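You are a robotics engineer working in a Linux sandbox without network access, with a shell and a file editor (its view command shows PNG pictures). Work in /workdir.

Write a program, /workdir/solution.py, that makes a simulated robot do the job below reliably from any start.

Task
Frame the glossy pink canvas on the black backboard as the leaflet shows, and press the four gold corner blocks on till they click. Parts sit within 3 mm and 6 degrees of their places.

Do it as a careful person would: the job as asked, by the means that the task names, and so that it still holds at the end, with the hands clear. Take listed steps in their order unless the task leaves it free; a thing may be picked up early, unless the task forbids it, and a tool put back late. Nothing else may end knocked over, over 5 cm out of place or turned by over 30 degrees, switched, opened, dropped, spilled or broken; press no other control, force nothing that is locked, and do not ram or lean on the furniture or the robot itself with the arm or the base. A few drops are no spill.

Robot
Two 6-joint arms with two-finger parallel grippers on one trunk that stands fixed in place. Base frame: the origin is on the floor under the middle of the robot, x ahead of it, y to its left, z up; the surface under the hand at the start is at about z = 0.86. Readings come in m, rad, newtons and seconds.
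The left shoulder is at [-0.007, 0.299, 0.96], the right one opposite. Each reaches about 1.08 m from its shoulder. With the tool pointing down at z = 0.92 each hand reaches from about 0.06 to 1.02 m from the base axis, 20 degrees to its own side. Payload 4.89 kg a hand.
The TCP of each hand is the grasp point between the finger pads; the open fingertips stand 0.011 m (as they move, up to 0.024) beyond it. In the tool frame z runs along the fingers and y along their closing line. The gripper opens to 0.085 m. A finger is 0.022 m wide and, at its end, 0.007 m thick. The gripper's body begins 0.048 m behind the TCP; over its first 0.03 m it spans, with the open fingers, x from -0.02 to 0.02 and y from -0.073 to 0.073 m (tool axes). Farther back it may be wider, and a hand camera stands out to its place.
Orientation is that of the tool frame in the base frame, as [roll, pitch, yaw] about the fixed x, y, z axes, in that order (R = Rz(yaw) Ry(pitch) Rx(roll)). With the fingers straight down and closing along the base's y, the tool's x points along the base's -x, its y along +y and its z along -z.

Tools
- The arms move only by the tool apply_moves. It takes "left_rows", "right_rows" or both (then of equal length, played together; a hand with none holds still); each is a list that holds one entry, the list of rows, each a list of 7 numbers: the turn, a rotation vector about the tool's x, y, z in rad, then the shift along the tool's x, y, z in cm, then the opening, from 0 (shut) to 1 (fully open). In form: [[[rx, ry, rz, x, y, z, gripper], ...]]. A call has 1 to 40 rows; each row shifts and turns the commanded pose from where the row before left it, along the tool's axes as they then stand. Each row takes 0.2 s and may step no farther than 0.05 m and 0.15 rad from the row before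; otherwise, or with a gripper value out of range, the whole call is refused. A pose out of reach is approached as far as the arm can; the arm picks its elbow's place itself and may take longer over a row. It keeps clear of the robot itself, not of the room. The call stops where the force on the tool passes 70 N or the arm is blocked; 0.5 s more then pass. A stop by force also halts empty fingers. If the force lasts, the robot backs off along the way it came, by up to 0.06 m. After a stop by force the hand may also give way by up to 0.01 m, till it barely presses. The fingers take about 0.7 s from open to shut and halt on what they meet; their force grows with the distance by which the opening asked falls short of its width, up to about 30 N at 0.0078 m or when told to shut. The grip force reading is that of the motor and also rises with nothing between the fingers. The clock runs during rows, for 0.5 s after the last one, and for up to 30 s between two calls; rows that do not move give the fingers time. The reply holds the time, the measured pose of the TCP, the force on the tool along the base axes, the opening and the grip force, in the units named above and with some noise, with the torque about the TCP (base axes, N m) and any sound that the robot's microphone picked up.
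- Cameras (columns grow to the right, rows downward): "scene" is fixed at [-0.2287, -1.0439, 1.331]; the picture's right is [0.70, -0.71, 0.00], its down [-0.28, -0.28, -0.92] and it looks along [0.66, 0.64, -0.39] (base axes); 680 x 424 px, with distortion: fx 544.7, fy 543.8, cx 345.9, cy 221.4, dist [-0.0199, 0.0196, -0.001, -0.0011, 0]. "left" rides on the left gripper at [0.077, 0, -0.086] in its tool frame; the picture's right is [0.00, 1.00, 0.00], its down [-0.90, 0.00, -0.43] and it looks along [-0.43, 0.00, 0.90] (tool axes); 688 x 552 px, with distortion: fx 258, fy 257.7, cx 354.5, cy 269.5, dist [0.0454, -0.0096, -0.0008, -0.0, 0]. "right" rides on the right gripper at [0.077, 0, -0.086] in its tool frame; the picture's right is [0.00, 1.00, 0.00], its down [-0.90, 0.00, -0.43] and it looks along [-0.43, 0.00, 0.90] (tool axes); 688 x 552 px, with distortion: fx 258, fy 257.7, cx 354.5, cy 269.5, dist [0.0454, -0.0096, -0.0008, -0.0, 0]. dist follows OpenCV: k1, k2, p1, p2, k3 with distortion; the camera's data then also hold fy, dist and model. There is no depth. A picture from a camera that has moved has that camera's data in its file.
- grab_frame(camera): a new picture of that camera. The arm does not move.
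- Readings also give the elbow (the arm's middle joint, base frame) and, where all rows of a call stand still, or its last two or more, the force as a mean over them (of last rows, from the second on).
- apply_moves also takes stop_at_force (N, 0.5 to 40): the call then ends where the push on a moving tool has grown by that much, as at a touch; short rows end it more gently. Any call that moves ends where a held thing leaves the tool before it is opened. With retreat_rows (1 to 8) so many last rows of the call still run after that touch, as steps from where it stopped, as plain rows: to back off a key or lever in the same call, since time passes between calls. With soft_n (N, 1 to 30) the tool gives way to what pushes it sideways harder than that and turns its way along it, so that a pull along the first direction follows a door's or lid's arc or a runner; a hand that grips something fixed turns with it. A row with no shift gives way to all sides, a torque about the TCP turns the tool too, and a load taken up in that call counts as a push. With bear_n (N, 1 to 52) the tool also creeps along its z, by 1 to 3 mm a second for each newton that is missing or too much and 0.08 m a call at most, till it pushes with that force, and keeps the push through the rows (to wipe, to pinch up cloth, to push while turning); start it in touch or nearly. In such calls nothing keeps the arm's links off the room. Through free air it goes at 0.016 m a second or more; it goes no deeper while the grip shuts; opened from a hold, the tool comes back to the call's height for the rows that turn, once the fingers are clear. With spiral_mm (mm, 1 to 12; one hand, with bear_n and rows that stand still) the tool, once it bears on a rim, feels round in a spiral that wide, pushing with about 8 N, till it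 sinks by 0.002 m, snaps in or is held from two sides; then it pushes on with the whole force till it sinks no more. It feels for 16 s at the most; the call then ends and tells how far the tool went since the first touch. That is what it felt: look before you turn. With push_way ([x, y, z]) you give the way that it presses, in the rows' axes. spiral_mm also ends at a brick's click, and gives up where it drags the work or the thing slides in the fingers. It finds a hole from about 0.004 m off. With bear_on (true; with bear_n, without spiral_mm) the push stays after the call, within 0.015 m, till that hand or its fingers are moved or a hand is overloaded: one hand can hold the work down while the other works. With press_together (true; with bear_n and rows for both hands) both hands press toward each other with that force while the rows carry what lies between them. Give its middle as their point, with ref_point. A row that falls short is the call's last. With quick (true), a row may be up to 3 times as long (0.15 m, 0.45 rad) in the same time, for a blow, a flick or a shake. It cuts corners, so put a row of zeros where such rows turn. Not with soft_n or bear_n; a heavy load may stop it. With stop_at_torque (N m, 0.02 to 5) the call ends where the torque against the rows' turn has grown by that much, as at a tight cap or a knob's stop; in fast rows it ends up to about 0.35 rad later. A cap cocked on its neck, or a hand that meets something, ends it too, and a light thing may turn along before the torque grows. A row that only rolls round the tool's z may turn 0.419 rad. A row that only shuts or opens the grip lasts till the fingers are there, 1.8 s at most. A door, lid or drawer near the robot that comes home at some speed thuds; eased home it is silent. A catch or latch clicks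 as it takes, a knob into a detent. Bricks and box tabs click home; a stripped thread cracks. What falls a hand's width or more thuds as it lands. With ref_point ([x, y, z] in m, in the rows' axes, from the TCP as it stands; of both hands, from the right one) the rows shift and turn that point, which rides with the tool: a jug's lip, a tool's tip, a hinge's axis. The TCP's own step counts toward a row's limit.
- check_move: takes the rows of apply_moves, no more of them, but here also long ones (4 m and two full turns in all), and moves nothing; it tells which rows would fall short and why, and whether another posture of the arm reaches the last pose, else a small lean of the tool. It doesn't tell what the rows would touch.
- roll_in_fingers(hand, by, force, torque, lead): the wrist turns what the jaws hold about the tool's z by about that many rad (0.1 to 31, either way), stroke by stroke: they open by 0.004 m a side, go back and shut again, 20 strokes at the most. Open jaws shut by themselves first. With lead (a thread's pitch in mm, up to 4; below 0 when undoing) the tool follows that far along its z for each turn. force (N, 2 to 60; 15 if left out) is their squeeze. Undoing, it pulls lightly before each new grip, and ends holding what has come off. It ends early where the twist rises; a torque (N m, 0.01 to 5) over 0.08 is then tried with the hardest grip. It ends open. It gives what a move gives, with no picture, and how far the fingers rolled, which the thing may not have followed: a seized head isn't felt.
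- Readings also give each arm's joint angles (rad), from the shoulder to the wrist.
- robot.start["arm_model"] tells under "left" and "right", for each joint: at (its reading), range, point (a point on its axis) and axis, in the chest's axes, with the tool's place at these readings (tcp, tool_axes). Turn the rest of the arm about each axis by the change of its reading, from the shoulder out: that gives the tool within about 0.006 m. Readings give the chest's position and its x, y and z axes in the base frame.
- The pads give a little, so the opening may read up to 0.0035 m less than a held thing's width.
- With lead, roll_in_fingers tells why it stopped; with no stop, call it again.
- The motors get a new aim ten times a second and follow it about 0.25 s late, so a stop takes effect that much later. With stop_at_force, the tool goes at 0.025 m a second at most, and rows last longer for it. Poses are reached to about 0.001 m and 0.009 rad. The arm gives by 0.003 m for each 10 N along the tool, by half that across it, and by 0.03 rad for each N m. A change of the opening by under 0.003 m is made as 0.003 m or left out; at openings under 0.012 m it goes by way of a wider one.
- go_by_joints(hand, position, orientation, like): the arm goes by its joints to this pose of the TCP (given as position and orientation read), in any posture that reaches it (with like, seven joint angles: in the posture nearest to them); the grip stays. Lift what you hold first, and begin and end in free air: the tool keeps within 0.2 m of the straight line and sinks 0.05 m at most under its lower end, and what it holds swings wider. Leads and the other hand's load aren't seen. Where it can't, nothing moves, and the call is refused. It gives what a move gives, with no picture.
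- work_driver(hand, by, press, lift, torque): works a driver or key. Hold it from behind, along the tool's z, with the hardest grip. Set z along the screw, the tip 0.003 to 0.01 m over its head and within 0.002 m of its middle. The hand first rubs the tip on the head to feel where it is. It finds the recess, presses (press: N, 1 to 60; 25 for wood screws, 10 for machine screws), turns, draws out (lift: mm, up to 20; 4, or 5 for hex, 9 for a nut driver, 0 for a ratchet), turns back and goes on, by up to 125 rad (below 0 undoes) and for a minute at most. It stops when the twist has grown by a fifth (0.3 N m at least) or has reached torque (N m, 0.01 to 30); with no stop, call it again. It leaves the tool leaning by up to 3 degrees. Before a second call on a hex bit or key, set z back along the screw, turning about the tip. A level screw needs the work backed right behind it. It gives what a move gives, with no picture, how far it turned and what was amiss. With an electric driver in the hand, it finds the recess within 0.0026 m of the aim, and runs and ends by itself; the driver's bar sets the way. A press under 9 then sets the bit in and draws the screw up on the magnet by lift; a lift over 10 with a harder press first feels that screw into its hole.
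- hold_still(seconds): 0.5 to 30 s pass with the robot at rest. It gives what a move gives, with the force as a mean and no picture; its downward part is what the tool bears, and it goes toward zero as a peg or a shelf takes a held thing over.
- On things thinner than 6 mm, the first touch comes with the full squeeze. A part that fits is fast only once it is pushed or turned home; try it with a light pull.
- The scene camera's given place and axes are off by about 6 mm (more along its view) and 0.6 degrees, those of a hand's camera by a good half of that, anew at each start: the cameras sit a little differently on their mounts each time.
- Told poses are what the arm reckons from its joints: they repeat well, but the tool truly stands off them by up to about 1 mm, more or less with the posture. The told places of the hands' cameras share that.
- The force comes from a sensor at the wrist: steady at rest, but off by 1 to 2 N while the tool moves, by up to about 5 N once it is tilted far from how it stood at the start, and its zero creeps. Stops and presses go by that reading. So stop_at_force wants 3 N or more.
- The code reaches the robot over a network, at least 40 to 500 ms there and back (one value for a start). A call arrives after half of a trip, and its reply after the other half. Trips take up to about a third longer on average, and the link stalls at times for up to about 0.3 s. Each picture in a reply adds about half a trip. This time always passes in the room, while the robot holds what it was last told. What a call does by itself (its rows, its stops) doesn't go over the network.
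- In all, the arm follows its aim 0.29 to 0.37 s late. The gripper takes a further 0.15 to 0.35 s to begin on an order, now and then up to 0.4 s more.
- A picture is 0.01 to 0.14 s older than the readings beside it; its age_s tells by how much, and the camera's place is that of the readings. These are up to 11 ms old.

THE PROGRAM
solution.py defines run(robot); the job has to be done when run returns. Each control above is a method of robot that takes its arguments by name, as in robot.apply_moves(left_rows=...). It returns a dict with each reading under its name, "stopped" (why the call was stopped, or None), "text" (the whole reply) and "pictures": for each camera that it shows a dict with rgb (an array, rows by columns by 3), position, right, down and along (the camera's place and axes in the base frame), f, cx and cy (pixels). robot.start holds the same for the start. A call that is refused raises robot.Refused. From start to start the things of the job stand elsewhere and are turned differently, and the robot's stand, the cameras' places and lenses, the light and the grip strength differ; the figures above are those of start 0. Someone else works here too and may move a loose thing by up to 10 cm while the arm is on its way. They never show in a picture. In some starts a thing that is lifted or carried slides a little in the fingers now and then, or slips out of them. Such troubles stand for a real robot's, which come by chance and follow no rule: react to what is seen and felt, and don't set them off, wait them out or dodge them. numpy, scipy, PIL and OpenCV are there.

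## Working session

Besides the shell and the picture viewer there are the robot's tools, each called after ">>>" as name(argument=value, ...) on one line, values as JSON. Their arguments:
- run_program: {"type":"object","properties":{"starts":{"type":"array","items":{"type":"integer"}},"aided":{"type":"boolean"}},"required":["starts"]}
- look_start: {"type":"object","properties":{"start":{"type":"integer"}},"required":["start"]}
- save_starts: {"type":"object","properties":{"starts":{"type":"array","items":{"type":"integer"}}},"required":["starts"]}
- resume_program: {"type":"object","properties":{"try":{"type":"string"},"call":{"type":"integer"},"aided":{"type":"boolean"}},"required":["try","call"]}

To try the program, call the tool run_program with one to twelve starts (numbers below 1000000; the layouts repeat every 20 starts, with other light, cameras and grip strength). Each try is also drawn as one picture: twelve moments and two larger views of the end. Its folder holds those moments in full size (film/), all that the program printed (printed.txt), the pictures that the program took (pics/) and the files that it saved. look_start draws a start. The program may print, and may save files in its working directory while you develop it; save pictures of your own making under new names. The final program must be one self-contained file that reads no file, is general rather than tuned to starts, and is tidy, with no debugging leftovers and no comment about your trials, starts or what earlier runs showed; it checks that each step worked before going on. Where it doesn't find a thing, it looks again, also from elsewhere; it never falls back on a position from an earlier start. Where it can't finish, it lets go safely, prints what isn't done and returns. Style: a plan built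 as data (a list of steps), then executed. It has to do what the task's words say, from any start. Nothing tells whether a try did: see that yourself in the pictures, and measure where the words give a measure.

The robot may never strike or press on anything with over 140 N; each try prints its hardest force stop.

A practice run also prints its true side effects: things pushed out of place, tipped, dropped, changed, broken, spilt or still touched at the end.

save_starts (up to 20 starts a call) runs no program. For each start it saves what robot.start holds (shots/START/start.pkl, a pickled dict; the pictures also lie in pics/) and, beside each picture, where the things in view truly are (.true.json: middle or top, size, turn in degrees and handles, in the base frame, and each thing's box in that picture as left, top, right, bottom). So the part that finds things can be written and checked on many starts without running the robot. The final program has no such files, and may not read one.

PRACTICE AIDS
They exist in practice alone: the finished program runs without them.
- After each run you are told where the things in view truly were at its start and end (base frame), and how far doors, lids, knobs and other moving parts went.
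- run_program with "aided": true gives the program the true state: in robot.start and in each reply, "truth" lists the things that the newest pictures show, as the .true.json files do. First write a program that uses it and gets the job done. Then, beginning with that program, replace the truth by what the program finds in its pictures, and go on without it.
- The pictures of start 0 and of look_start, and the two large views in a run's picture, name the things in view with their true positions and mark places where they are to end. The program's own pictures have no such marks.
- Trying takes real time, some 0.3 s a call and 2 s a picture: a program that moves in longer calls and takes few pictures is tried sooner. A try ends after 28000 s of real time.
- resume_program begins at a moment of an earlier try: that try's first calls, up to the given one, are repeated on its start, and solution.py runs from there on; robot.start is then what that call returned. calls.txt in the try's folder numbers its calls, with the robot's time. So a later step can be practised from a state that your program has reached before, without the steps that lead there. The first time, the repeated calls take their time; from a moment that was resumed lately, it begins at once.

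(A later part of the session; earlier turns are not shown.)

```bash
cd /workdir/dev; cat p4_job.py
```

```text
# ---------------------------------------------------------------- parts, holds and seats

@dataclass(frozen=True, eq=False)
class Hold:
    """A way to grip a part, in its frame: the camera's side, the way in, the fingertips' place and the width."""
    side: np.ndarray
    way: np.ndarray
    tips: np.ndarray
    width: float
    sets: bool
    reluctance: float = 0.0

    @property
    def tool(self):
        return pose(self.tips - self.way * tip_reach(self.width), np.array([self.side, np.cross(self.way, self.side), self.way]).T)


class Rest(NamedTuple):
    """A way to rest on the table: the pose, the height at which the outline shows best, the turn that repeats it."""
    pose: np.ndarray
    level: float
    period: float

    def raised(self, *heights):
        return [Rest(shifted(self.pose, Z * height), self.level + height, self.period) for height in heights]


@dataclass(frozen=True, eq=False)
class Kind:
    """A kind of part: its look, its rests, how far from these it may lean, and its holds."""
    name: str
    shape: Shape
    tint: Callable
    count: int
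    rests: list
    leaning: tuple = None
    holds: list = ()


@dataclass(eq=False)
class Part:
    kind: Kind
    pose: np.ndarray

    @property
    def pivot(self):
        """A level frame at the part's middle, with x along its length."""
        points = self.kind.shape.points
        along = self.pose[:3, np.ptp(points, axis=0).argmax()]
        return flat(*carry(self.pose, points.mean(0)), np.arctan2(along[1], along[0]))

    @property
    def leans(self):
        return self.kind is BLOCKS or np.abs(self.pose[2, :3]).max() < 0.9997

    def located(self, views, others, enough):
        """The part as the pictures show it near this pose, and the share of its edges that they bear out."""
        kind, doubt = self.kind, LEANING_DOUBT if self.leans else RESTING_DOUBT
        frame, share, _ = locate(views, [(kind.shape, ITSELF)], self.pose, self.pivot, doubt, others,
                                 kind.leaning, kind.tint, enough)
        return Part(kind, shifted(frame, Z * max(0, TABLE - carry(frame, kind.shape.skin)[:, 2].min()))), share


@dataclass(frozen=True, eq=False)
class Seat:
    """A part's place on the board: its pose, the turns that repeat it, the height of its pegs, the free side."""
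    kind: Kind
    pose: np.ndarray
    turns: int
    peg: float
    outward: np.ndarray


class Grip(NamedTuple):
    """A hand's pose for a hold on a resting part, with the room between the part and the open fingers."""
    cost: float
    hand: str
    tool: np.ndarray
    hold: Hold
    spare: float


BAR_OVERTURNED = pose(Z * BAR_HEIGHT, turn(X * np.pi))
BAR_UPRIGHT = Rest(ITSELF, BAR_HEIGHT, np.pi)
BAR_LYING = Rest(pose((0, BAR_HEIGHT / 2, BAR_WIDTH / 2), turn(X * QUARTER)), BAR_WIDTH, np.pi)
BAR_HOLDS = [*(Hold(side, -Z, side * x + Z * (BAR_HEIGHT - 0.0125), BAR_WIDTH, True, (x / 0.015) ** 2 + 2 * (x > 0))
               for side in (X, -X) for x in (-0.005, -0.017, 0.01, -0.03, 0.03)),
             *(Hold(side, way, side * x + tips, width, False, abs(abs(x) - 0.03) * 200)
               for side in (X, -X) for x in (-0.03, 0.03, -0.05, 0.05)
               for way, tips, width in ((Y, Z * BAR_HEIGHT / 2 + Y * 0.002, BAR_HEIGHT),
                                        (-Y, Z * BAR_HEIGHT / 2 - Y * 0.002, BAR_HEIGHT), (Z, Z * 0.013, BAR_WIDTH)))]

BLOCK_LYING = Rest(pose(Z * 0.013, turn(Y * np.radians(84))) @ pose(-Z * 0.028), 0.021, 2 * np.pi)
BLOCK_UPRIGHT = Rest(ITSELF, BLOCK_HEIGHT, QUARTER)
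BLOCK_ON_CAP = Rest(pose(Z * BLOCK_HEIGHT, turn(X * np.pi)), BLOCK_HEIGHT, QUARTER)
BLOCK_HOLDS = [*(Hold(side, way, Z * z + way * depth, SHAFT, False, abs(z - 0.021) * 100 + 4 * (depth < 0))
                 for side in (Z, -Z) for way in (X, Y, -X, -Y) for z in (0.011, 0.016, 0.021, 0.026, 0.031)
                 for depth in (0.002, -0.002)),
               *(Hold(side, way, Z * z, width, sets) for side in (X, Y, -X, -Y)
                 for way, z, width, sets in ((-Z, SHAFT_LENGTH, CAP, True), (Z, 0.012, SHAFT, False)))]

CANVASES = Kind("canvas", CANVAS, pink, 1, Rest(ITSELF, CANVAS_HEIGHT, QUARTER).raised(STAND_HEIGHT, 0, 0.015),
                (0.015, 0.015, 0.012, 0.3, 0.3, 0.15))
BARS = Kind("bar", BAR, brown, 4, BAR_UPRIGHT.raised(0, 0.02, 0.041) + BAR_LYING.raised(0, 0.02, 0.041, 0.055),
            (0.02, 0.028, 0.018, QUARTER, 0.3, 0.08), BAR_HOLDS)
BLOCKS = Kind("corner block", BLOCK, gold, 4, BLOCK_LYING.raised(0, 0.02, 0.041, 0.055) + BLOCK_UPRIGHT.raised(0, 0.02, 0.041)
              + BLOCK_ON_CAP.raised(0, 0.041), (0.01, 0.008, 0.012, 0.8, 0.4, 0.3), BLOCK_HOLDS)
HOLDERS = Kind("holder", HOLDER, pale, 1, [Rest(ITSELF, 0.008, np.pi)])
STANDS = Kind("painting block", STAND, pale, 1, [Rest(ITSELF, STAND_HEIGHT, QUARTER)])

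RISER = Seat(CANVASES, pose(Z * LEDGE), 4, RISER_TOP - LEDGE, np.zeros(3))
SIDES = {name: Seat(BARS, flat(PIN_RING * x, PIN_RING * y, BOARD_TOP, x * QUARTER), 2, DOWEL_TOP - BOARD_TOP, np.array([x, y, 0]))
         for name, x, y in (("left", 0, 1), ("far", 1, 0), ("near", -1, 0), ("right", 0, -1))}
CORNERS = {name: Seat(BLOCKS, flat(PIN_RING * x, PIN_RING * y, BOARD_TOP, 0), 4, PIN_TOP - BOARD_TOP, np.array([x, y, 0]))
           for name, x, y in (("near right", -1, -1), ("far right", 1, -1), ("far left", 1, 1), ("near left", -1, 1))}

CRUISE, TAKING_SPARE, EMPTY, GIVE = TABLE + 0.072, 0.016, 0.012, 0.0003
RESTING_DOUBT = (0.004, 0.004, 0.0007, 0.005, 0.005, 0.04)
LEANING_DOUBT = (0.004, 0.004, 0.002, 0.16, 0.06, 0.06)
IN_HAND_DOUBT, IN_HAND_SLIDE = (0.003, 0.0015, 0.002, 0.008, 0.03, 0.008), (0.03, 0, 0.01, 0, 0.5, 0)
BOARD_DOUBT, BOARD_SLIDE = (0.005, 0.005, 0.002, 0.008, 0.008, 0.03), (0.03, 0.03, 0, 0, 0, 0.12)
SEEN, BOARD_SEEN, PLAIN, LIKELY = 0.45, 0.65, 1.35, 1.0


def squared_to(frame, yaw=0.0):
    """The frame of a square thing, turned by quarter turns as near to that yaw as it gets."""
    return frame @ flat(0, 0, 0, wrapped(yaw_of(frame) - yaw, QUARTER) - (yaw_of(frame) - yaw))


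def levelled(frame):
    return flat(*frame[:3, 3], yaw_of(frame))


def within(miss, distance, angle):
    """Whether a pose is off by less than that sideways and turned by less than that."""
    return norm(miss[:2, 3]) < distance and norm(rotvec(miss)) < angle


def nearest_views(views, frame, count):
    seeing = [view for view in views if view.in_sight(frame[None, :3, 3])[0]] or views
    return sorted(seeing, key=lambda view: gap(view.camera(), frame))[:count]


def intrusion(points, things):
    """How much the points touch or enter the things; 0 with room all round."""
    total = 0.0
    for shape, frame in things:
        local = carry(inverse(frame), points)
        close = ((local > shape.boxes[:, 0].min(0) - 0.004) & (local < shape.boxes[:, 1].max(0) + 0.004)).all(1)
        total += (ramp(shape.distance(local[close]), 0.004, -0.001) ** 2).sum()
    return total


@lru_cache(maxsize=None)
def sweep(width, spare):
    """Points that a hand passes as it comes in with that much to spare and closes to the width."""
    wide, closed = hand_points(width + spare), hand_points(width)
    return np.concatenate([wide, wide[::3] - Z * 0.04, closed[closed[:, 2] > 0]])


def grips(part):
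    """The tool's poses that grip a resting part from above, each with its hold and a reluctance to use it."""
    for hold in part.kind.holds:
        square = part.pose[:3, :3] @ hold.tool[:3, :3]
        slants = [(0, 0)] if hold.width == CAP else itertools.product((0, -0.2, 0.2, -0.4, 0.4), (0, -0.15, 0.15, -0.3, 0.3))
        for tilt, lean in slants if square[2, 2] < -0.6 else ():
            axes = square @ turn(-Y * tilt) @ turn(X * lean)
            tips = carry(part.pose, hold.tips) - square[:, 2] * 0.011 * abs(tilt) * hold.sets
            over_cap = tilt * hold.side[2] > 0
            slant = (tilt / 0.2) ** 2 * (1 + over_cap) + (lean / 0.12) ** 2 * (1 + hold.sets) + 10 * (1 + axes[2, 2])
            reluctance = hold.reluctance + slant + (swing_and_heading(axes)[1] / 2) ** 2 + 10 * (not hold.sets)
            yield pose(tips - axes[:, 2] * tip_reach(hold.width), axes), hold, reluctance


def cradle(canvas, squeeze, depth, opening=0.045, tilt=0.22):
    """Both tools' poses with the fingers' edges at two sides of the canvas, that far past its lower edges."""
    edge = pose((0.011, 0, max(depth, 0) - tip_reach(opening)))
    return {hand: canvas @ pose((0, side * (CANVAS_SIDE - squeeze) / 2, max(-depth, 0)), pointing(-side * QUARTER, tilt)) @ edge
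            for hand, side in SIDE.items()}


# ---------------------------------------------------------------- the job

SURVEY = [{"left": pose((x, y, z), pointing(0, -0.08)), "right": pose((x, y - 0.6, z), pointing(0, -0.08))}
          for x, z, ys in ((0.47, 1.25, (0.09, 0.3, 0.51)), (0.61, 1.23, (0.51, 0.3, 0.09)), (0.75, 1.18, (0.09, 0.3, 0.51)))
          for y in ys]
SURVEY_SHIFTS = ((0, 0, 0), (-0.06, 0.05, 0), (-0.03, -0.06, 0))
PARKED = {hand: pose((0.36, side * 0.42, 1.18), pointing(0)) for hand, side in SIDE.items()}


class Job:
    def __init__(self, robot):
        self.arms = Arms(robot)
        self.area, self.board, self.clutter, self.calibrated = None, None, None, False
        self.filled, self.unsure, self.presses, self.clicked = [], None, [], set()
        self.loose, self.held, self.misgrips, self.missightings = [], {}, [], []
        self.survey_shifts = itertools.cycle(SURVEY_SHIFTS)

    # ------------------------------------------------------------ knowing the table

    def assembly(self):
        """The board and the parts on it, with their poses in its frame."""
        return [(BOARD, ITSELF)] + [(seat.kind.shape, seat.pose) for seat in self.filled]

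    def lying_about(self, apart=None):
        carried = [part for part, _ in self.held.values()]
        return [(part.kind.shape, part.pose) for part in self.loose if part is not apart and part not in carried]

    def things(self, apart=None):
        """Shapes and poses of all that is known to stand on the table."""
        return [(shape, self.board @ place) for shape, place in [*self.assembly(), (PEGS, ITSELF)]] + self.lying_about(apart)

    def near(self, frame, apart=None):
        return [(shape, place) for shape, place in self.things(apart)
                if shape.distance(carry(inverse(place), frame[None, :3, 3])) < 0.12]

    def of_kind(self, kind):
        return [part for part in self.loose if part.kind is kind]

    def survey(self):
        """Looks the table over, from other places each time, and finds the board, the loose parts and the clutter."""
        views, shift = [], next(self.survey_shifts)
        for station in SURVEY:
            self.arms.move_both({hand: shifted(tool, shift) for hand, tool in station.items()})
            views += [self.arms.look(hand) for hand in HANDS]
        self.arms.move_both(PARKED)
        if not self.calibrated:
            for hand in HANDS:
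                learn_table_tone([view for view in views if view.hand == hand])
        self.area, self.loose = tabletop(views), []
        self.find_board(views)
        close_views = [] if self.calibrated else self.calibrate()
        if self.unsure:
            views += self.look_at_board()
            self.review(self.unsure, views[2 * len(SURVEY):])
        for kind in (CANVASES, BARS, BLOCKS, HOLDERS):
            self.find(kind, views)
        if self.of_kind(CANVASES):
            self.loose.append(Part(STANDS, at_height(levelled(self.of_kind(CANVASES)[0].pose), TABLE)))
        else:
            self.find(STANDS, views)
        self.clutter = Clutter(views + close_views, self.area, self.things())

    def find_board(self, views):
        spots = [(self.board, 0)] if self.filled else spot(views, self.area, BOARD, black, ITSELF, BOARD_TOP, QUARTER, 3)
        if self.filled or self.unsure:
            spots += spot(views, self.area, CANVAS, pink, RISER.pose, LEDGE + CANVAS_HEIGHT, QUARTER, 3)
        starts = [squared_to(at_height(frame, TABLE), 0 if self.board is None else yaw_of(self.board)) for frame, _ in spots]
        match = max((fit(nearest_views(views, frame, 5), self.assembly(), frame, RESTING_DOUBT) for frame in starts),
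                    key=lambda match: match.share)
        if self.calibrated and match.share < SEEN:
            raise Setback("the backboard is not to be seen")
        self.board = at_height(levelled(match.pose), TABLE)

    def calibrate(self):
        """Learns from the bare board how each camera sits on its hand and how the two arms disagree."""
        arms, boards, all_views = self.arms, {}, []
        for hand, side in SIDE.items():
            views, above = [], pose((*self.board[:2, 3], 1.16), pointing(0))
            arms.move(hand, above)
            for heading, tilt, distance in ((side * 1.5, -0.15, 0.21), (0, 0.3, 0.24), (-side * 1.5, -0.15, 0.21)):
                arms.move(hand, eye_on(self.board[:3, 3] + Z * 0.02, distance, heading, tilt))
                views.append(arms.look(hand))
            arms.move(hand, above, PARKED[hand])
            arms.mount[hand][:] = 0
            boards[hand], share, _ = fit(views, self.assembly(), self.board, (0.005, 0.005, 0.003, 0.002, 0.002, 0.03),
                                         reaches=(14, 10, 7, 5, 3, 2, 2), mount=arms.mount[hand])
            if share < 0.75:
                arms.mount[hand][:] = 0
                raise Setback("the backboard is not where it was")
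            all_views += views
        if gap(*boards.values()) > 0.006:
            raise Setback("the backboard has moved")
        middle = np.append(np.mean([board[:2, 3] for board in boards.values()], 0), TABLE)
        for hand in HANDS:
            arms.bias[hand][:] = middle - boards[hand][:3, 3]
        self.board, self.calibrated = flat(*middle, np.mean([yaw_of(board) for board in boards.values()])), True
        return all_views

    def has_room(self, part):
        """Whether a part could be there, as far as the known things go."""
        core = carry(part.pose, part.kind.shape.core)
        overlap = max(np.mean(shape.distance(carry(inverse(place), core)) < -0.0005) for shape, place in self.things())
        return overlap < 0.12 and part.pivot[0, 3] > self.area[0, 0] - 0.01

    def find(self, kind, views):
        """Adds the loose parts of a kind: first those that rest plainly, then, if some are missing, leaning ones."""
        wanted, found = kind.count - sum(seat.kind is kind for seat in self.filled), []

        def judge(part, score, enough):
            nearest, others = nearest_views(views, part.pivot, 5), self.near(part.pose)
            part, share = part.located(nearest, others, enough)
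            merit = share + (score + coverage(nearest, kind.shape, kind.tint, part.pose, others)) / 2
            return merit - 0.2 * sum(gap(part.pose, miss) < 0.01 for miss in self.missightings), part, score

        def complete(least):
            found.sort(key=lambda item: -item[0])
            for merit, part, score in found:
< truncated lines 301-539 >
... @ frame
        return view, frame

    def meeting(self, giver):
        """Where to hold a part out, and the hold by which the other hand takes it, at right angles to the giver."""
        part, in_tool = self.held[giver]
        giving, taker = inverse(in_tool), OTHER[giver]
        giving_hand = [(gripper_shape(self.arms.opening(giver)), giving), (CAMERA_CASE, giving)]
        choices = []
        for hold in (hold for hold in part.kind.holds if abs(hold.way @ giving[:3, 2]) < 0.7):
            down, across = unit(giving[:3, 2] + hold.way), unit(giving[:3, 2] - hold.way) * SIDE[giver]
            axes = np.array([np.cross(across, down), -across, -down])
            clash = intrusion(carry(hold.tool, sweep(hold.width, TAKING_SPARE)), giving_hand)
            choices.append((hold.reluctance + clash + 2 * (axes @ hold.side)[0] + 1000 * hold.way[2], hold, axes))
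        _, hold, axes = min(choices, key=lambda choice: choice[0])
        tools = {giver: giving, taker: hold.tool @ pose(-Z * 0.1)}
        points = np.concatenate([carry(tool, hand_points(0.05)[::3]) for tool in (*tools.values(), hold.tool)])

        def cost(shown):
            place, spin = carry(shown, hold.tips), norm(rotvec(shown[:3, :3] @ axes.T))
            over_board = max(0, 0.2 - norm((place - self.board[:3, 3])[:2]))
            return (30 * place[2] + 30 * over_board + 5 * gap(shown, self.arms.pose(giver)) + 3 * spin
                    + sum(strain(hand, shown @ tool) for hand, tool in tools.items())
                    + self.crowding(carry(shown, points), self.near(shown)))

        places = itertools.product(self.area[0, 0] + np.array([0.13, 0.19, 0.25]), np.arange(-0.24, 0.3, 0.06), TABLE + np.array([0.11, 0.14, 0.18]), (0, -0.7, 0.7))
        return min((flat(*place) @ pose(-axes @ hold.tips, axes) for place in places), key=cost), hold

    def hand_over(self, giver):
        """Passes the part to the other hand, a quarter turn nearer to upright; gives that hand and its hold."""
        arms, taker = self.arms, OTHER[giver]
        (part, in_tool), (shown, hold) = self.held[giver], self.meeting(giver)
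        self.travel(giver, shown @ inverse(in_tool))
        frame = self.regard(giver)[1]
        arms.grip[taker] = hold.width + TAKING_SPARE
        self.travel(taker, frame @ hold.tool @ pose(-Z * 0.1))
        arms.move(taker, frame @ hold.tool @ pose(-Z * 0.035), step=0.02)
        view = arms.look(taker)
        frame, share, _ = locate([view], [(part.kind.shape, ITSELF)], self.regard(giver, view)[1],
                                 view.tool @ pose(Z * 0.055), (0.003, 0.003, 0.002, 0.015, 0.015, 0.015))
        if share < SEEN or arms.feel(taker, frame @ hold.tool) > 0.004:
            raise Setback(f"the {taker} hand does not get at the {part.kind.name}")
        self.close_on(taker, part, hold, frame)
        del self.held[giver]
        arms.set_grip(giver, arms.opening(giver) + 0.022)
        arms.back_off(giver, 0.07)
        self.park(giver)
        return taker, hold

    # ------------------------------------------------------------ setting in

    def set_part(self, seat):
        """Fetches a bar or a block and lets it down on the pegs of its seat."""
        if seat in self.filled:
            return
        arms, part = self.arms, self.next_part(seat)
        hand, hold = self.pick(part, seat)
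        while not hold.sets:
            hand, hold = self.hand_over(hand)
        arms.snapped, self.unsure = False, seat
        self.insert(hand, seat)
        if arms.snapped:
            self.clicked.add(seat)
        self.let_go(hand, 0.011)
        arms.back_off(hand, 0.04)
        if not self.review(seat, [arms.look(hand)]):
            self.unsure = seat
            raise Setback(f"the {part.kind.name} does not sit in its place")

    def handiest_turn(self, hand, seat):
        """The seat's pose, turned to suit the wrist and the room, and so that the camera sees it from outside."""
        def cost(place):
            tool = self.board @ place @ inverse(self.held[hand][1])
            inside = tool[:3, 0] @ self.board[:3, :3] @ seat.outward < -0.5
            return (abs(swing_and_heading(tool)[1]) + 2 * inside + strain(hand, shifted(tool, Z * 0.07))
                    + self.crowding(carry(tool, hand_points(0.04)), []))

        return min((seat.pose @ flat(0, 0, 0, k * 2 * np.pi / seat.turns) for k in range(seat.turns)), key=cost)

    def aim(self, hand, place):
        """Looks at the held part and the board; gives the part's pose in its place's frame and the tool's goal."""
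        view, frame = self.regard(hand)
        goal = levelled(self.sight_board([view], [(self.held[hand][0].kind.shape, frame)]) @ place)
        return inverse(goal) @ frame, goal @ inverse(self.held[hand][1])

    def insert(self, hand, seat):
        """Comes down just outside the seat, moves in over the pegs by sight, and sinks the part onto them."""
        arms, place, name = self.arms, self.handiest_turn(hand, seat), seat.kind.name
        high, low = Z * (BLOCK_HEIGHT + 0.012), Z * (seat.peg + 0.006)
        aside = self.board[:3, :3] @ seat.outward * 0.005
        self.travel(hand, shifted(self.board @ place @ inverse(self.held[hand][1]), high + aside))
        for spiral in (2, 3, 5):
            goal = self.aim(hand, place)[1]
            arms.move(hand, shifted(goal, high + aside), step=0.02)
            if arms.feel(hand, shifted(goal, low + aside)) > 0.004:
                raise Setback(f"something is in the {name}'s way")
            for _ in range(4):
                miss, goal = self.aim(hand, place)
                if not within(miss, 0.012, 0.09) or within(miss, 0.0012, 0.015):
                    break
                arms.feel(hand, shifted(goal, low))
            if within(miss, 0.004, 0.09) and self.sink(hand, seat, place, goal, spiral):
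                return
            arms.back_off(hand, 0.002 + max(arms.force(hand)[2], 0) * GIVE)
            if arms.feel(hand, at_height(arms.pose(hand), goal[2, 3] + low[2]), 6) > 0.006:
                return
            arms.move(hand, shifted(arms.pose(hand), aside), shifted(arms.pose(hand), high - low + aside), step=0.01)
        raise Setback(f"the {name} does not go on")

    def sink(self, hand, seat, place, goal, spiral):
        """Lowers the part onto its pegs: by touch, then with a push, then feeling round; tells whether it is on."""
        arms, deep = self.arms, seat.peg - 0.007
        arms.feel(hand, shifted(goal, -Z * 0.003))
        for search in ({}, {"spiral_mm": spiral}):
            if arms.pose(hand)[2, 3] - goal[2, 3] > deep and arms.opening(hand) > EMPTY:
                arms.bear(hand, 11, **search)
        if arms.snapped:
            return True
        miss = self.aim(hand, place)[0]
        return within(miss, 0.005, 0.1) and miss[2, 3] < deep + 0.002

    def let_go(self, hand, spare):
        self.loose.remove(self.held.pop(hand)[0])
        self.arms.set_grip(hand, self.arms.opening(hand) + spare)

    def press(self, seat):
        """Presses a corner block down with the shut fingers till it clicks."""
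        if seat in self.clicked or self.presses.count(seat) == 2:
            return
        arms = self.arms
        hand = min(HANDS, key=lambda hand: gap(arms.pose(hand), self.board @ seat.pose))
        self.park(OTHER[hand])
        heading, arms.grip[hand] = swing_and_heading(arms.pose(hand))[1], 0

        def over_block(height):
            return pose(carry(self.board @ seat.pose, Z * (BLOCK_HEIGHT + height + tip_reach(0))), pointing(heading))

        self.travel(hand, over_block(0.03))
        arms.set_grip(hand, 0)
        self.sight_board([arms.look(hand)])
        arms.snapped = False
        if arms.feel(hand, over_block(-0.003), 4) > 0.016:
            raise Setback("the corner block stands too high")
        for force in (24, 34, 45):
            if not arms.snapped:
                arms.bear(hand, force)
        self.presses.append(seat)
        if arms.snapped:
            self.clicked.add(seat)
        arms.back_off(hand, 0.06)
        if seat not in self.clicked:
            raise Setback("the corner block does not click")

    def inspect(self):
        """Looks the finished frame over."""
        views = self.look_at_board()
        amiss = [seat.kind.name for seat in self.filled if not self.sits(seat, views)]
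        if amiss:
            raise Setback(f"a {amiss[0]} does not seem to sit in its place")

    # ------------------------------------------------------------ clearing the hands

    def put_down(self, hand):
        """Sets the held part down on free table, well away from the board, and lets go."""
        arms, (part, in_tool) = self.arms, self.held[hand]
        axis = max(np.concatenate([in_tool[:3, :3].T, -in_tool[:3, :3].T]), key=lambda axis: axis[2])
        upright = pose(axes=turn(np.cross(axis, Z)))
        skin = carry(upright @ in_tool, part.kind.shape.skin)
        room = np.concatenate([carry(upright, hand_points(0.06)), skin * (1.3, 2, 1) - Z * 0.006])
        tools = [pose((x, SIDE[hand] * y, TABLE + skin[:, 2].max()), pointing(heading))
                 for x in self.board[0, 3] + np.arange(0, 0.3, 0.04) for y in np.arange(-0.2, 0.45, 0.04) for heading in (0, 1.5)]
        tools.sort(key=lambda tool: self.crowding(carry(tool, room), self.things()) + 3 * gap(tool, arms.pose(hand))
                   + 60 * max(0, 0.26 - gap(tool, self.board)) + strain(hand, shifted(tool, Z * 0.1) @ upright))
        for tool in tools[:21:10]:
            self.travel(hand, shifted(tool, Z * (CRUISE - TABLE)) @ upright)
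            if arms.feel(hand, shifted(tool, -Z * 0.004) @ upright, 4) < 0.012:
                break
        self.let_go(hand, 0.016)

    def free_hands(self):
        """Lets go of everything safely and takes both hands away."""
        arms = self.arms
        for hand in sorted(HANDS, key=lambda hand: hand in self.held):
            if hand in self.held and arms.opening(hand) > EMPTY:
                self.put_down(hand)
            self.held.pop(hand, None)
            if gap(arms.pose(hand), PARKED[hand]) > 0.02:
                if arms.pose(hand)[2, 3] < 1.1:
                    arms.back_off(hand, 0.05)
                if self.clutter:
                    self.park(hand)
                else:
                    arms.move(hand, at_height(arms.pose(hand), 1.18), PARKED[hand])


class CanvasGrip:
    """The canvas clamped lightly between the finger edges of both hands."""
    PUSH, STIFFNESS, HEIGHT = 5.0, 900.0, TABLE + 0.06

    def __init__(self, arms, frame, depth):
        self.arms, self.frame, self.home, self.depth, self.squeeze = arms, frame, frame, depth, -0.008
        self.idle = 0.0
        arms.play({hand: [arms.pose(hand)] for hand in HANDS}, rest=3)
        self.idle = self.push()

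    def push(self):
        return (self.arms.force("left") - self.arms.force("right")) @ self.frame[:3, 1] / 2 - self.idle

    def shift(self, frames, **options):
        tools = [cradle(frame, self.squeeze, self.depth) for frame in frames]
        paths = {hand: [self.arms.pose(hand)] + [tool[hand] for tool in tools] for hand in HANDS}
        self.frame = frames[-1]
        return self.arms.play(paths, **options)

    def clamp(self):
        """Closes in till the push is right."""
        for _ in range(8):
            if abs(self.push() - self.PUSH) < 1:
                return
            if self.squeeze > 0.014:
                break
            self.squeeze += np.clip((self.PUSH - self.push()) / self.STIFFNESS, -0.002, 0.005)
            self.shift([self.frame], rest=3)
        raise Setback("the canvas is not between the hands")

    def go(self, *goals, feeling=False):
        """Carries the canvas slowly through the goals, minding the push on the way."""
        for goal in goals:
            start, change = self.frame, inverse(self.frame) @ goal
            count = int(max(gap(start, goal) / 0.004, norm(rotvec(change)) / 0.02)) + 1
            frames = [start @ pose(change[:3, 3] * t, turn(rotvec(change) * t)) for t in np.arange(1, count + 1) / count]
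            if feeling:
                self.shift(frames, stop_at_force=5)
                return
            for first in range(0, count, 15):
                self.shift(frames[first:first + 15], rest=3)
                self.clamp()

    def sight(self, views):
        """The canvas's pose; it gives a little between the hands."""
        shapes = [Shape([slab(CANVAS_SIDE, CANVAS_SIDE - give, 0, CANVAS_HEIGHT)]) for give in np.arange(0, 0.011, 0.002)]
        match = max((fit(views, [(shape, ITSELF)], self.frame, (0.003, 0.003, 0.002, 0.02, 0.02, 0.02)) for shape in shapes),
                    key=lambda match: match.share)
        if match.share < SEEN:
            raise Setback("the canvas has slipped")
        return match.pose

    def put_back(self):
        if self.push() > 2:
            self.go(at_height(self.frame, self.HEIGHT), at_height(self.home, self.HEIGHT))
            self.go(self.home, feeling=True)

    def release(self):
        for shift in (lambda side: self.frame[:3, 1] * side * (0.006 + max(self.squeeze, 0) / 2), lambda side: Z * 0.07):
            self.arms.move_both({hand: shifted(self.arms.pose(hand), shift(side)) for hand, side in SIDE.items()}, step=0.01)


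# ---------------------------------------------------------------- the plan

class Step(NamedTuple):
    """A step of the plan; one whose work is done already does nothing."""
    words: str
    action: Callable
    arguments: tuple = ()


PLAN = [Step("clear the hands", Job.free_hands),
        Step("find the parts", Job.survey),
        Step("lay the canvas on the riser", Job.lay_canvas),
        *(Step(f"set the {name} bar", Job.set_part, (seat,)) for name, seat in SIDES.items()),
        *(Step(f"{verb} the {name} block", action, (seat,))
          for name, seat in CORNERS.items() for verb, action in (("set", Job.set_part), ("press", Job.press))),
        Step("check the frame", Job.inspect),
        Step("take the hands away", Job.free_hands)]
TRIES_PER_STEP = 6


def execute(job, plan):
    """Runs the steps in order; gives the one that met with a setback, if any."""
    for step in plan:
        try:
            step.action(job, *step.arguments)
        except Setback as setback:
            print(f"Setback while trying to {step.words}: {setback}.")
            return step
    return None


def run(robot):
    job, failures = Job(robot), []
    while (step := execute(job, PLAN)) and failures.count(step) < TRIES_PER_STEP - 1:
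        failures.append(step)
    if step:
        execute(job, PLAN[-1:])
        print("Not done:", "; ".join(later.words for later in PLAN[PLAN.index(step):-1]))
    elif len(job.clicked) < len(CORNERS):
        print("Not done: no click was heard at", ", ".join(name for name, seat in CORNERS.items() if seat not in job.clicked))
    else:
        print("The canvas is framed and the four corner blocks have clicked.")
```

```bash
cd /workdir/dev; sed -n 295,545p p4_job.py
```

```text
            merit = share + (score + coverage(nearest, kind.shape, kind.tint, part.pose, others)) / 2
            return merit - 0.2 * sum(gap(part.pose, miss) < 0.01 for miss in self.missightings), part, score

        def complete(least):
            found.sort(key=lambda item: -item[0])
            for merit, part, score in found:
                if merit > least and len(self.of_kind(kind)) < wanted and self.has_room(part):
                    part = judge(part, score, 0.7)[1]
                    if kind is BARS and holes_on_top(views, part.pose, self.near(part.pose)):
                        part.pose = part.pose @ BAR_OVERTURNED
                    if self.has_room(part):
                        self.loose.append(part)
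            return len(self.of_kind(kind)) == wanted

        for rest in kind.rests:
            if complete(PLAIN):
                return
            spots = spot(views, self.area, kind.shape, kind.tint, *rest, 2 * kind.count + 2)
            found += [judge(Part(kind, frame), score, 0) for frame, score in spots if score > 0.3 and self.has_room(Part(kind, frame))]
        if not complete(PLAIN):
            found += [judge(part, score, 0.7) for _, part, score in [item for item in found if self.has_room(item[1])][:8]]
            complete(LIKELY)

    def sight_board(self, views, hiding=(), least=BOARD_SEEN):
        """The board's pose as these pictures have it."""
        parts = [(shape, place) for shape, place in self.assembly() if shape is not CANVAS]
        others = [*hiding, *self.lying_about(), *([(CANVAS, self.board @ RISER.pose)] if self.filled else [])]
        match = fit(views, parts, self.board, BOARD_DOUBT, others, reaches=(12, 8, 6, 4, 3, 2, 2))
        if match.share < 0.8:
            match = locate(views, parts, match.pose, match.pose, BOARD_DOUBT, others, BOARD_SLIDE)
        if match.share < least:
            raise Setback("the backboard is not where it was")
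        self.board = at_height(levelled(match.pose), TABLE)
        return match.pose

    def look_at_board(self):
        """Close pictures of the board from three sides."""
        views = []
        for hand, headings in (("left", (-1.2,)), ("right", (0, 1.2))):
            self.park(OTHER[hand])
            for heading in headings:
                self.travel(hand, eye_on(self.board[:3, 3] + Z * 0.04, 0.24, heading, 0.25))
                views.append(self.arms.look(hand))
        return views

    def sits(self, seat, views):
        """Whether the pictures show a part in that seat."""
        shape, place = seat.kind.shape, self.board @ seat.pose
        others = [thing for thing in self.near(place) if thing[0] is not shape or gap(thing[1], place) > 0.02]
        match = locate(views, [(shape, ITSELF)], place, Part(seat.kind, place).pivot,
                       (0.002, 0.002, 0.003, 0.015, 0.015, 0.02), others)
        miss = inverse(self.sight_board(views, [(shape, match.pose)], SEEN) @ seat.pose) @ match.pose
        return match.share > SEEN and within(miss, 0.003, 0.08) and miss[2, 3] < 0.005

    def review(self, seat, views):
        """Counts a seat as filled if its part has clicked or the pictures show it there."""
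        if seat in self.clicked or self.sits(seat, views):
            self.filled.append(seat)
        self.unsure = None
        return seat in self.filled

    # ------------------------------------------------------------ moving among things

    def crowding(self, points, things):
        """How much the points crowd the table, the clutter and the given things; 0 with room all round."""
        margin = np.interp(points[:, 2], (TABLE + 0.04, TABLE + 0.12), (0.008, 0.03))
        total = (np.clip(1 - self.clutter.distance(points) / margin, 0, 1) ** 2).sum()
        return total + (ramp(points[:, 2], TABLE + 0.003, TABLE - 0.002) ** 2).sum() + intrusion(points, things)

    def bulk(self, hand):
        """Points on a hand and on what it holds, in the tool's frame."""
        points = hand_points(round(max(self.arms.opening(hand), self.arms.grip[hand]), 3))
        if hand in self.held:
            part, in_tool = self.held[hand]
            points = np.concatenate([points, carry(in_tool, part.kind.shape.skin)])
        return points[::3]

    def travel(self, hand, goal):
        """Goes up, over and down to the goal, on a route that is clear of everything and within the arm's reach."""
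        arms, here, points = self.arms, self.arms.pose(hand), self.bulk(hand)
        things = self.things() + [(gripper_shape(0.06), arms.pose(OTHER[hand]))]
        lowest, routes = min(here[2, 3], goal[2, 3]), []
        if norm(here[:2, 3] - goal[:2, 3]) > 0.04:
            lowest = max(lowest, CRUISE - min((points @ end[2, :3]).min() for end in (here, goal)))
        usual = max(lowest, here[2, 3], goal[2, 3])
        heights = [*np.arange(usual, lowest - 0.001, -0.04), *np.arange(usual + 0.02, 1.21, 0.02)]
        points = np.concatenate([points, points[points[:, 2] > 0] + Z * 0.008])
        for height in sorted(heights, key=lambda height: abs(height - usual)):
            detour = 20 * abs(height - usual)
            up, over = (at_height(end, max(height, end[2, 3])) for end in (here, goal))
            for delay, turning in enumerate(([], [pose(over[:3, 3], up[:3, :3])], [pose(up[:3, 3], over[:3, :3])])):
                if all(cost > detour + 0.1 * delay for cost, _ in routes):
                    goals = [up, *turning, over, goal]
                    frames = arms.path(hand, goals, 0.015)[1:-1]
                    crowding = sum(self.crowding(carry(frame, points), things) for frame in frames)
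                    cost = crowding + max(strain(hand, frame) for frame in frames) + detour + 0.1 * delay
                    if all(cost < other for other, _ in routes) and arms.reaches(hand, goals):
                        routes.append((cost, goals))
        if routes:
            arms.move(hand, *routes[-1][1], step=0.025 if hand in self.held else 0.04)
        if gap(arms.pose(hand), goal) > 0.02:
            raise Setback(f"the {hand} hand does not reach its place")

    def park(self, hand):
        if gap(self.arms.pose(hand), PARKED[hand]) > 0.02:
            self.travel(hand, PARKED[hand])

    # ------------------------------------------------------------ the canvas

    def lay_canvas(self):
        """Carries the canvas between both hands and lets it down on the riser."""
        if RISER in self.filled:
            return
        arms, part = self.arms, self.next_part(RISER)
        part.pose = squared_to(part.pose, yaw_of(self.board))
        things, points = self.things(part), hand_points(0.045)
        depth = min((0.005, 0.001, -0.004, -0.009), key=lambda depth: -200 * depth + sum(
            self.crowding(carry(tool, points), things) for tool in cradle(part.pose, -0.008, depth).values()))
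        for hand, tool in cradle(part.pose, -0.02, depth).items():
            arms.grip[hand] = 0.045
            self.travel(hand, shifted(tool, Z * 0.07))
        views = [arms.look(hand) for hand in HANDS]
        self.sight(part, views)
        self.sight_board(views)
        arms.move_both(cradle(shifted(part.pose, Z * 0.035), -0.008, depth))
        if arms.move_both(cradle(part.pose, -0.008, depth), step=0.003, stop_at_force=5):
            raise Setback("something is in the way beside the canvas")
        grip = CanvasGrip(arms, part.pose, depth)
        self.loose.remove(part)
        self.unsure = RISER
        try:
            grip.clamp()
            seat = self.board @ RISER.pose
            grip.go(at_height(part.pose, grip.HEIGHT), at_height(seat, grip.HEIGHT))
            for height in (0.016, 0.015, 0.015):
                views = [arms.look(hand) for hand in HANDS]
                canvas = grip.sight(views)
                goal = shifted(levelled(self.sight_board(views, [(CANVAS, canvas)]) @ RISER.pose), Z * height)
                if gap(goal, canvas) < 0.0015:
                    break
                grip.go(goal @ inverse(levelled(canvas)) @ grip.frame)
            grip.go(shifted(grip.frame, -Z * 0.013), feeling=True)
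        except Setback:
            grip.put_back()
            raise
        finally:
            grip.release()
        if not self.review(RISER, [arms.look(hand) for hand in HANDS]):
            raise Setback("the canvas does not sit on the riser")

    # ------------------------------------------------------------ picking up

    def next_part(self, seat):
        """Of the loose parts that suit the seat, one that has fallen on the board, else the easiest to take."""
        parts = self.of_kind(seat.kind)
        if not parts:
            raise Setback(f"no {seat.kind.name} is to be seen")
        on_board = [part for part in parts if np.abs(carry(inverse(self.board), part.pivot[:3, 3])).max() < 0.125]
        return min(on_board or parts, key=lambda part: self.best_grip(part, seat).cost if seat.kind.holds else 0)

    def best_grip(self, part, seat, hands=HANDS):
        """The grip that crowds the neighbours least, strains no arm and has not failed before."""
        things, choices, best = self.near(part.pose, part), [], None
        over_seat = pose(carry(self.board @ seat.pose, Z * 0.13), DOWN)
        for (tool, hold, reluctance), hand in itertools.product(grips(part), hands):
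            reluctance += 5 * gap(tool, PARKED[hand]) + strain(hand if hold.sets else OTHER[hand], over_seat)
            reluctance += 8 * sum(gap(tool, other) < 0.012 and norm(rotvec(inverse(tool) @ other)) < 0.25 for other in self.misgrips)
            choices += [Grip(reluctance + tightness, hand, tool, hold, spare)
                        for spare, tightness in ((0.016, 0), (0.011, 1), (0.007, 3))]
        if not choices:
            raise Setback(f"the {part.kind.name} lies where it can't be gripped")
        for grip in sorted(choices, key=lambda grip: grip.cost):
            if best and grip.cost > best.cost:
                break
            cost = grip.cost + strain(grip.hand, grip.tool) + strain(grip.hand, grip.tool @ pose(-Z * 0.09))
            if not best or cost < best.cost:
                cost += self.crowding(carry(grip.tool, sweep(grip.hold.width, grip.spare)), things)
                best = grip._replace(cost=cost) if not best or cost < best.cost else best
        return best

    def sight(self, part, views):
        """Takes a resting part's pose from close pictures."""
        seen, share = part.located(views, self.near(part.pose, part), 0.85 if part.leans else 0.6)
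        if share < SEEN:
            self.missightings.append(part.pose)
            raise Setback(f"the {part.kind.name} is not where it was")
        part.pose = seen.pose

    def pick(self, part, seat):
        """Takes a part off the table, looking on the way in till its place is sure; gives the hand and its hold."""
        arms, grip, views = self.arms, self.best_grip(part, seat), []
        hand = grip.hand
        self.park(OTHER[hand])
        self.misgrips.append(grip.tool)
        for distance in (0.09, 0.04, 0.06, 0.04):
            self.misgrips.pop()
            grip, before = self.best_grip(part, seat, [hand]), part.pose
            self.misgrips.append(grip.tool)
            arms.grip[hand] = grip.hold.width + grip.spare
            self.travel(hand, grip.tool @ pose(-Z * distance))
            views.append(arms.look(hand))
            self.sight(part, views)
            shift = carry(part.pose, grip.hold.tips) - carry(before, grip.hold.tips)
            if len(views) > 1 and norm(shift) < 0.003 and norm(rotvec(inverse(before) @ part.pose)) < 0.12:
                break
        tool = shifted(grip.tool, shift)
        arms.move(hand, tool @ pose(-Z * 0.03), rest=2)
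        idle = arms.force(hand)
        if arms.feel(hand, tool) > 0.006:
            raise Setback(f"something is in the way at the {part.kind.name}")
        if arms.reading["stopped"]:
            arms.back_off(hand, 0.001)
        self.close_on(hand, part, grip.hold, part.pose)
        arms.move(hand, shifted(tool, Z * 0.012), step=0.006, rest=3)
        if norm(arms.force(hand) - idle) > 4.5:
            arms.move(hand, tool, step=0.006)
            self.let_go(hand, grip.spare)
            raise Setback(f"the {part.kind.name} does not come free")
        self.misgrips.pop()
        arms.back_off(hand, 0.03)
        self.regard(hand)
        return hand, grip.hold

    def close_on(self, hand, part, hold, frame):
        """Shuts the fingers, which square the part between them, and notes how it then sits there."""
        width = self.arms.set_grip(hand, 0)
        if abs(width - hold.width) > 0.003:
            self.arms.set_grip(hand, max(width, hold.width) + 0.01)
            raise Setback(f"the fingers did not close on the {part.kind.name}")
        in_tool = inverse(self.arms.pose(hand)) @ frame
        side = in_tool[:3, :3] @ hold.side
        axes = turn(Y * np.arctan2(-side[2], side[0])) @ hold.tool[:3, :3].T
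        self.held[hand] = part, pose(carry(in_tool, hold.tips) * (1, 0, 1) - axes @ hold.tips, axes)

    def regard(self, hand, *more_views):
        """Sees how the part sits in the fingers; gives the picture and the part's pose."""
        part, in_tool = self.held[hand]
        view = self.arms.look(hand)
        if self.arms.opening(hand) < EMPTY:
            raise Setback(f"the {part.kind.name} has slipped out")
        frame, share, _ = locate([view, *more_views], [(part.kind.shape, ITSELF)], view.tool @ in_tool,
                                 view.tool @ pose(Z * 0.018), IN_HAND_DOUBT, self.near(view.tool), IN_HAND_SLIDE)
        if share < SEEN:
            raise Setback(f"the {part.kind.name} does not sit in the fingers as it should")
        self.held[hand] = part, inverse(view.tool) @ frame
        return view, frame

    def meeting(self, giver):
        """Where to hold a part out, and the hold by which the other hand takes it, at right angles to the giver."""
        part, in_tool = self.held[giver]
        giving, taker = inverse(in_tool), OTHER[giver]
```

```bash
cd /workdir/dev; cat p3_arms.py; cat p2b_find.py
```

```text
# ---------------------------------------------------------------- arms

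ARM_BASE, WRIST_OFFSET, WRIST_LINK, WRIST_TO_TCP = np.array([0.06, 0.42, 0.96]), 0.133, 0.1, 0.242


class Arms:
    """Both arms, moved by poses in the base frame."""

    def __init__(self, robot):
        self.robot, self.reading, self.snapped = robot, robot.start, False
        self.mount = {hand: np.zeros(6) for hand in HANDS}
        self.bias = {hand: np.zeros(3) for hand in HANDS}
        self.table_tone = {hand: np.zeros(3, np.float32) for hand in HANDS}
        self.grip = {hand: self.opening(hand) for hand in HANDS}

    def pose(self, hand):
        axes = Rotation.from_euler("xyz", self.reading[hand + "_orientation"]).as_matrix()
        return pose(self.reading[hand + "_position"] + self.bias[hand], axes)

    def opening(self, hand):
        return float(np.clip(self.reading[hand + "_opening"], 0, FULL_OPENING))

    def force(self, hand):
        return np.array(self.reading.get(hand + "_mean force", self.reading[hand + "_wrist_force"]))

    def look(self, hand):
        reply = self.robot.grab_frame(camera=hand)
        self.reading = {**self.reading, **reply}
        return View(reply["pictures"][hand], hand, self)

    def path(self, hand, goals, step):
        """Poses from the tool's through the goals; the heading never passes through the wrist's stop."""
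        poses = [self.pose(hand)]
        for goal in goals:
            here = poses[-1]
            (swing, heading), (last_swing, last_heading) = swing_and_heading(here), swing_and_heading(goal)
            angle = np.hypot(norm(last_swing - swing), last_heading - heading)
            count = int(max(gap(here, goal) / step, angle / 0.12)) + 1
            for t in np.arange(1, count + 1) / count:
                axes = turn(swing + t * (last_swing - swing)) @ pointing(heading + t * (last_heading - heading))
                poses.append(pose(here[:3, 3] + t * (goal[:3, 3] - here[:3, 3]), axes))
        return poses

    def rows(self, hand, poses):
        steps = [inverse(a) @ b for a, b in zip(poses, poses[1:])]
        opening = min(1.0, self.grip[hand] / FULL_OPENING)
        return [[*map(float, rotvec(s)), *map(float, s[:3, 3] * 100), opening] for s in steps]

    def reaches(self, hand, goals):
        """Whether the arm can follow the path through the goals."""
        poses = self.path(hand, goals, 0.03)
        rows = self.rows(hand, poses[:-1:len(poses) // 30 + 1] + poses[-1:])
        try:
            return "fall short" not in self.robot.check_move(**{hand + "_rows": [rows]})["text"]
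        except self.robot.Refused:
            return False

    def play(self, paths, rest=0, **options):
        """Runs the paths together; gives the reason of a stop. Only a move that feels its way may stop."""
        count = max(map(len, paths.values())) + rest
        rows = {hand: self.rows(hand, poses + poses[-1:] * (count - len(poses))) for hand, poses in paths.items()}
        for first in range(0, count - 1, 40):
            try:
                self.reading = self.robot.apply_moves(
                    **{hand + "_rows": [rows[hand][first:first + 40]] for hand in rows}, **options)
            except self.robot.Refused as refusal:
                raise Setback(f"a move was refused ({refusal})") from refusal
            self.snapped |= bool(re.search("heard.*(snap|click)", self.reading["text"]))
            if self.reading["stopped"] and not options:
                raise Setback(self.reading["stopped"])
            if self.reading["stopped"]:
                return self.reading["stopped"]
        return None

    def move(self, hand, *goals, step=0.04, **options):
        return self.play({hand: self.path(hand, goals, step)}, **options)

    def move_both(self, goals, step=0.04, **options):
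        return self.play({hand: self.path(hand, [goal], step) for hand, goal in goals.items()}, **options)

    def feel(self, hand, goal, force=5):
        """Goes slowly toward the goal till it is there or touches; gives the way that is left."""
        self.move(hand, goal, step=0.003, stop_at_force=force)
        return gap(self.pose(hand), goal)

    def bear(self, hand, force, **options):
        self.play({hand: [self.pose(hand)]}, rest=10, bear_n=force, **options)

    def back_off(self, hand, distance):
        self.move(hand, self.pose(hand) @ pose(-Z * distance), step=0.015)

    def set_grip(self, hand, opening):
        self.grip[hand] = opening
        self.play({hand: [self.pose(hand)]}, rest=1)
        return self.opening(hand)


def eye_on(target, distance, heading, tilt=0.0, above=0.2):
    """The tool's pose at which its camera sees the target at that distance, a little above the picture's middle."""
    axes = pointing(heading, tilt)
    sight = np.array([-np.sin(0.443 - above), 0, np.cos(0.443 - above)])
    return pose(target - axes @ (CAMERA + sight * distance), axes)


def strain(hand, tool):
    """How near a pose of the tool comes to the other arm and to the ends of stretch, fold and roll; 0 well within."""
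    wrist = carry(tool, -Z * WRIST_TO_TCP) - ARM_BASE * (1, SIDE[hand], 1)
    radius = norm(wrist[:2])
    bearing = np.arctan2(wrist[1], wrist[0]) + SIDE[hand] * np.arcsin(WRIST_OFFSET / max(radius, WRIST_OFFSET))
    across = turn(Z * bearing) @ Y
    span = norm(wrist + across * SIDE[hand] * WRIST_OFFSET - unit(np.cross(tool[:3, 2], across)) * WRIST_LINK)
    roll = abs(swing_and_heading(tool)[1] - bearing)
    ranges = (span, 0.77, 0.815), (radius, 0.3, 0.23), (roll, 2.6, 3.0), (SIDE[hand] * tool[1, 3], -0.25, -0.33)
    return 100 * sum(max(0, (value - easy) / (end - easy)) ** 2 for value, easy, end in ranges)


# ---------------------------------------------------------------- finding things

WORKTOP = np.array([[0.2, -0.66], [0.92, 0.66]])
CELL = 0.002


def gold(tones):
    glare = ramp(tones[..., 0], 0, 0.08) * ramp(tones[..., 1], 0.05, 0.12) * ramp(tones[..., 2], 0.8, 0.6)
    return np.maximum(ramp(tones[..., 2], -0.05, -0.4) * ramp(tones[..., 1], -0.45, -0.3), glare)


def brown(tones):
    return ramp(tones[..., 1], -0.02, -0.08) * ramp(tones[..., 1], -0.45, -0.3) * ramp(tones[..., 2], 0.6, 0.4)


def pink(tones):
    return ramp(tones[..., 2], 0.15, 0.4) * ramp(tones[..., 0], -0.9, -0.6)


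def black(tones):
    return ramp(tones[..., 0], -0.4, -0.8)


def pale(tones):
    return ramp(tones[..., 2], 0.1, 0.3) * ramp(tones[..., 2], 0.7, 0.55) * ramp(tones[..., 0], -0.6, -0.3)


def grid(area, step, *heights):
    axes = [np.arange(low, high, step) for low, high in np.transpose(area)]
    return np.stack(np.meshgrid(*axes, *heights, indexing="ij"), -1).astype(np.float32)


def learn_table_tone(views):
    """Takes the commonest yellow on the worktop as the table's, for the camera of these views."""
    views[0].table_tone[:] = 0
    points = grid(((0.4, -0.5), (0.75, 0.5)), 0.012, [TABLE]).reshape(-1, 3)
    tones = np.concatenate([view.tones(points)[view.in_sight(points)] for view in views])
    tones = tones[tones[:, 2] - tones[:, 1] < -0.35]
    alike = norm((tones[:, None, 1:] - tones[::len(tones) // 100 + 1, 1:]) / (0.03, 0.1)) < 1
    views[0].table_tone[:] = np.median(tones[alike[:, alike.sum(0).argmax()]], 0)


def plan_view(views, area, height, tint):
    """The pictures laid over each other on a level plane: the edges by their direction, and the tint."""
    points = grid(area, CELL, [height])[:, :, 0]
    total, weights = 0, 0.05
    for view in views:
        pixels, sight = view.project(points), view.camera()[:3, 3] - points
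        weight = view.sample(pixels, view.unblocked) * view.inside(pixels) * (sight[..., 2] / norm(sight)) ** 3
        tones = view.sample(pixels, view.tones())
        total, weights = total + weight[..., None] * np.dstack([edge_field(tones, 0.05), tint(tones)]), weights + weight
    return (total / weights[..., None]).astype(np.float32)


def stencil(shape, rest, level, yaw):
    """What a plan view shows of the shape's section just under that level."""
    half = round(norm(carry(rest, shape.points)[:, :2]).max() / CELL) + 6
    points = grid(np.outer((-half, half + 0.5), (CELL, CELL)), CELL, [level - 0.004])[:, :, 0]
    local = carry(inverse(flat(0, 0, 0, yaw) @ rest), points.reshape(-1, 3))
    inside = (shape.distance(local) < 0).reshape(points.shape[:2]).astype(np.float32)
    soft = cv2.GaussianBlur(inside, (0, 0), 0.8)
    edge = (np.gradient(soft, axis=0) + 1j * np.gradient(soft, axis=1)) ** 2
    rim = cv2.dilate(inside, np.ones((9, 9))) - inside
    edge /= abs(edge).sum()
    return np.dstack([edge.real, edge.imag, inside / inside.sum() - 0.7 * rim / rim.sum()]).astype(np.float32)


def tabletop(views):
    """The worktop's area, from the table's front edge on."""
    bare = plan_view(views, WORKTOP, TABLE, lambda tones: (abs(tones) < (0.35, 0.1, 0.25)).all(-1))[..., 2]
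    return WORKTOP + [[CELL * np.argmax(bare.mean(1) > 0.25) + 0.01, 0], [0, 0]]


def spot(views, area, shape, tint, rest, level, period, count):
    """The likeliest poses of a shape that rests on the table as given, with their scores."""
    plan = plan_view(views, area, TABLE + level, tint)
    yaws = np.arange(0, period - 1e-6, period / round(period * np.abs(shape.boxes).max() / 0.005))
    scores = []
    for yaw in yaws:
        kernel = stencil(shape, rest, level, yaw)
        border = [len(kernel) // 2] * 4
        scores.append(cv2.matchTemplate(cv2.copyMakeBorder(plan, *border, cv2.BORDER_CONSTANT), kernel, cv2.TM_CCORR))
    best, which = np.max(scores, 0), np.argmax(scores, 0)
    peaks = np.argwhere(best == ndimage.maximum_filter(best, 15))
    peaks = sorted(map(tuple, peaks), key=lambda peak: -best[peak])[:count]
    return [(flat(*(area[0] + np.array(peak) * CELL), TABLE, yaws[which[peak]]) @ rest, best[peak]) for peak in peaks]


def coverage(views, shape, tint, frame, others):
    """How much of a shape's picture has the tint."""
    points = carry(frame, shape.core)
    values = np.concatenate([tint(view.tones(points))[view.in_sight(points, others)] for view in views])
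    return values.sum() / max(len(values), len(points))


def holes_on_top(views, frame, others):
    """Whether the pictures show a bar's dowel holes on the face that this pose takes for its top."""
    evidence = 0.0
    for view, side, (z, sign) in itertools.product(views, (1, -1), ((0, -1), (BAR_HEIGHT, 1))):
        points = carry(frame, np.array([side * DOWEL_PLACE, 0, z]) + np.outer((-0.012, -0.002, 0, 0.002, 0.012), X))
        sight = view.camera()[:3, 3] - points[2]
        facing = sign * unit(sight) @ frame[:3, 2]
        if facing > 0.3 and view.in_sight(points, others).all():
            light = view.tones(points)[:, 0]
            evidence += sign * facing / norm(sight) ** 2 * (np.clip(light[::4].min() - light[1:4].min(), 0, 0.3) - 0.1)
    return evidence > 0


class Clutter:
    """Whatever stands tall on the table: the space through which the pictures show neither table nor parts."""
    STEP, FOOT = 0.006, TABLE + 0.045

    def __init__(self, views, area, known):
        voxels = grid(WORKTOP, self.STEP, np.arange(self.FOOT, TABLE + 0.3, self.STEP))
        points = voxels.reshape(len(voxels), -1, 3)
        seen = filled = 0
        for view in views:
            eye, pixels = view.camera()[:3, 3], view.project(points)
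            landing = eye[0] + (points[..., 0] - eye[0]) * (eye[2] - TABLE) / np.maximum(eye[2] - points[..., 2], 1e-3)
            sees = (view.sample(pixels, view.unblocked) > 0.99) & view.inside(pixels) & (landing > area[0, 0] + 0.02)
            seen, filled = seen + sees, filled + sees * view.sample(pixels, self.foreign(view, known))
        labels = ndimage.label(((filled >= 0.8 * seen) & (seen >= 2)).reshape(voxels.shape[:3]))[0]
        self.standing = np.isin(labels, labels[..., 0]) & (labels > 0)
        self.room = ndimage.distance_transform_edt(~self.standing) * self.STEP

    @staticmethod
    def foreign(view, known):
        tones = view.tones()
        tablelike = (abs(tones) < (0.8, 0.16, 0.42)).all(-1)
        around = ndimage.median_filter((tones * tablelike[..., None])[::10, ::10], (11, 11, 1))
        against = tones - cv2.resize(around, tones.shape[1::-1])
        mask = (tones[..., 0] < -0.8) | (abs(against[..., 1]) > 0.07) | (against[..., 2] > 0.13)
        mask = cv2.morphologyEx(mask.astype(np.uint8), cv2.MORPH_OPEN, np.ones((2, 2)))
        for shape, frame in known:
            for box in shape.boxes + [[-0.004], [0.004]]:
                corners = carry(frame, np.array(list(itertools.product(*box.T))))
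                cv2.fillConvexPoly(mask, cv2.convexHull(view.project(corners).astype(np.int32)), 0)
        return cv2.dilate(mask, np.ones((7, 7))).astype(np.float32)

    def distance(self, points):
        cells = (points - (*WORKTOP[0], self.FOOT)) / self.STEP
        within = np.clip(cells, 0, np.array(self.room.shape) - 1)
        return np.hypot(ndimage.map_coordinates(self.room, within.T, order=1), norm(cells - within) * self.STEP)
```

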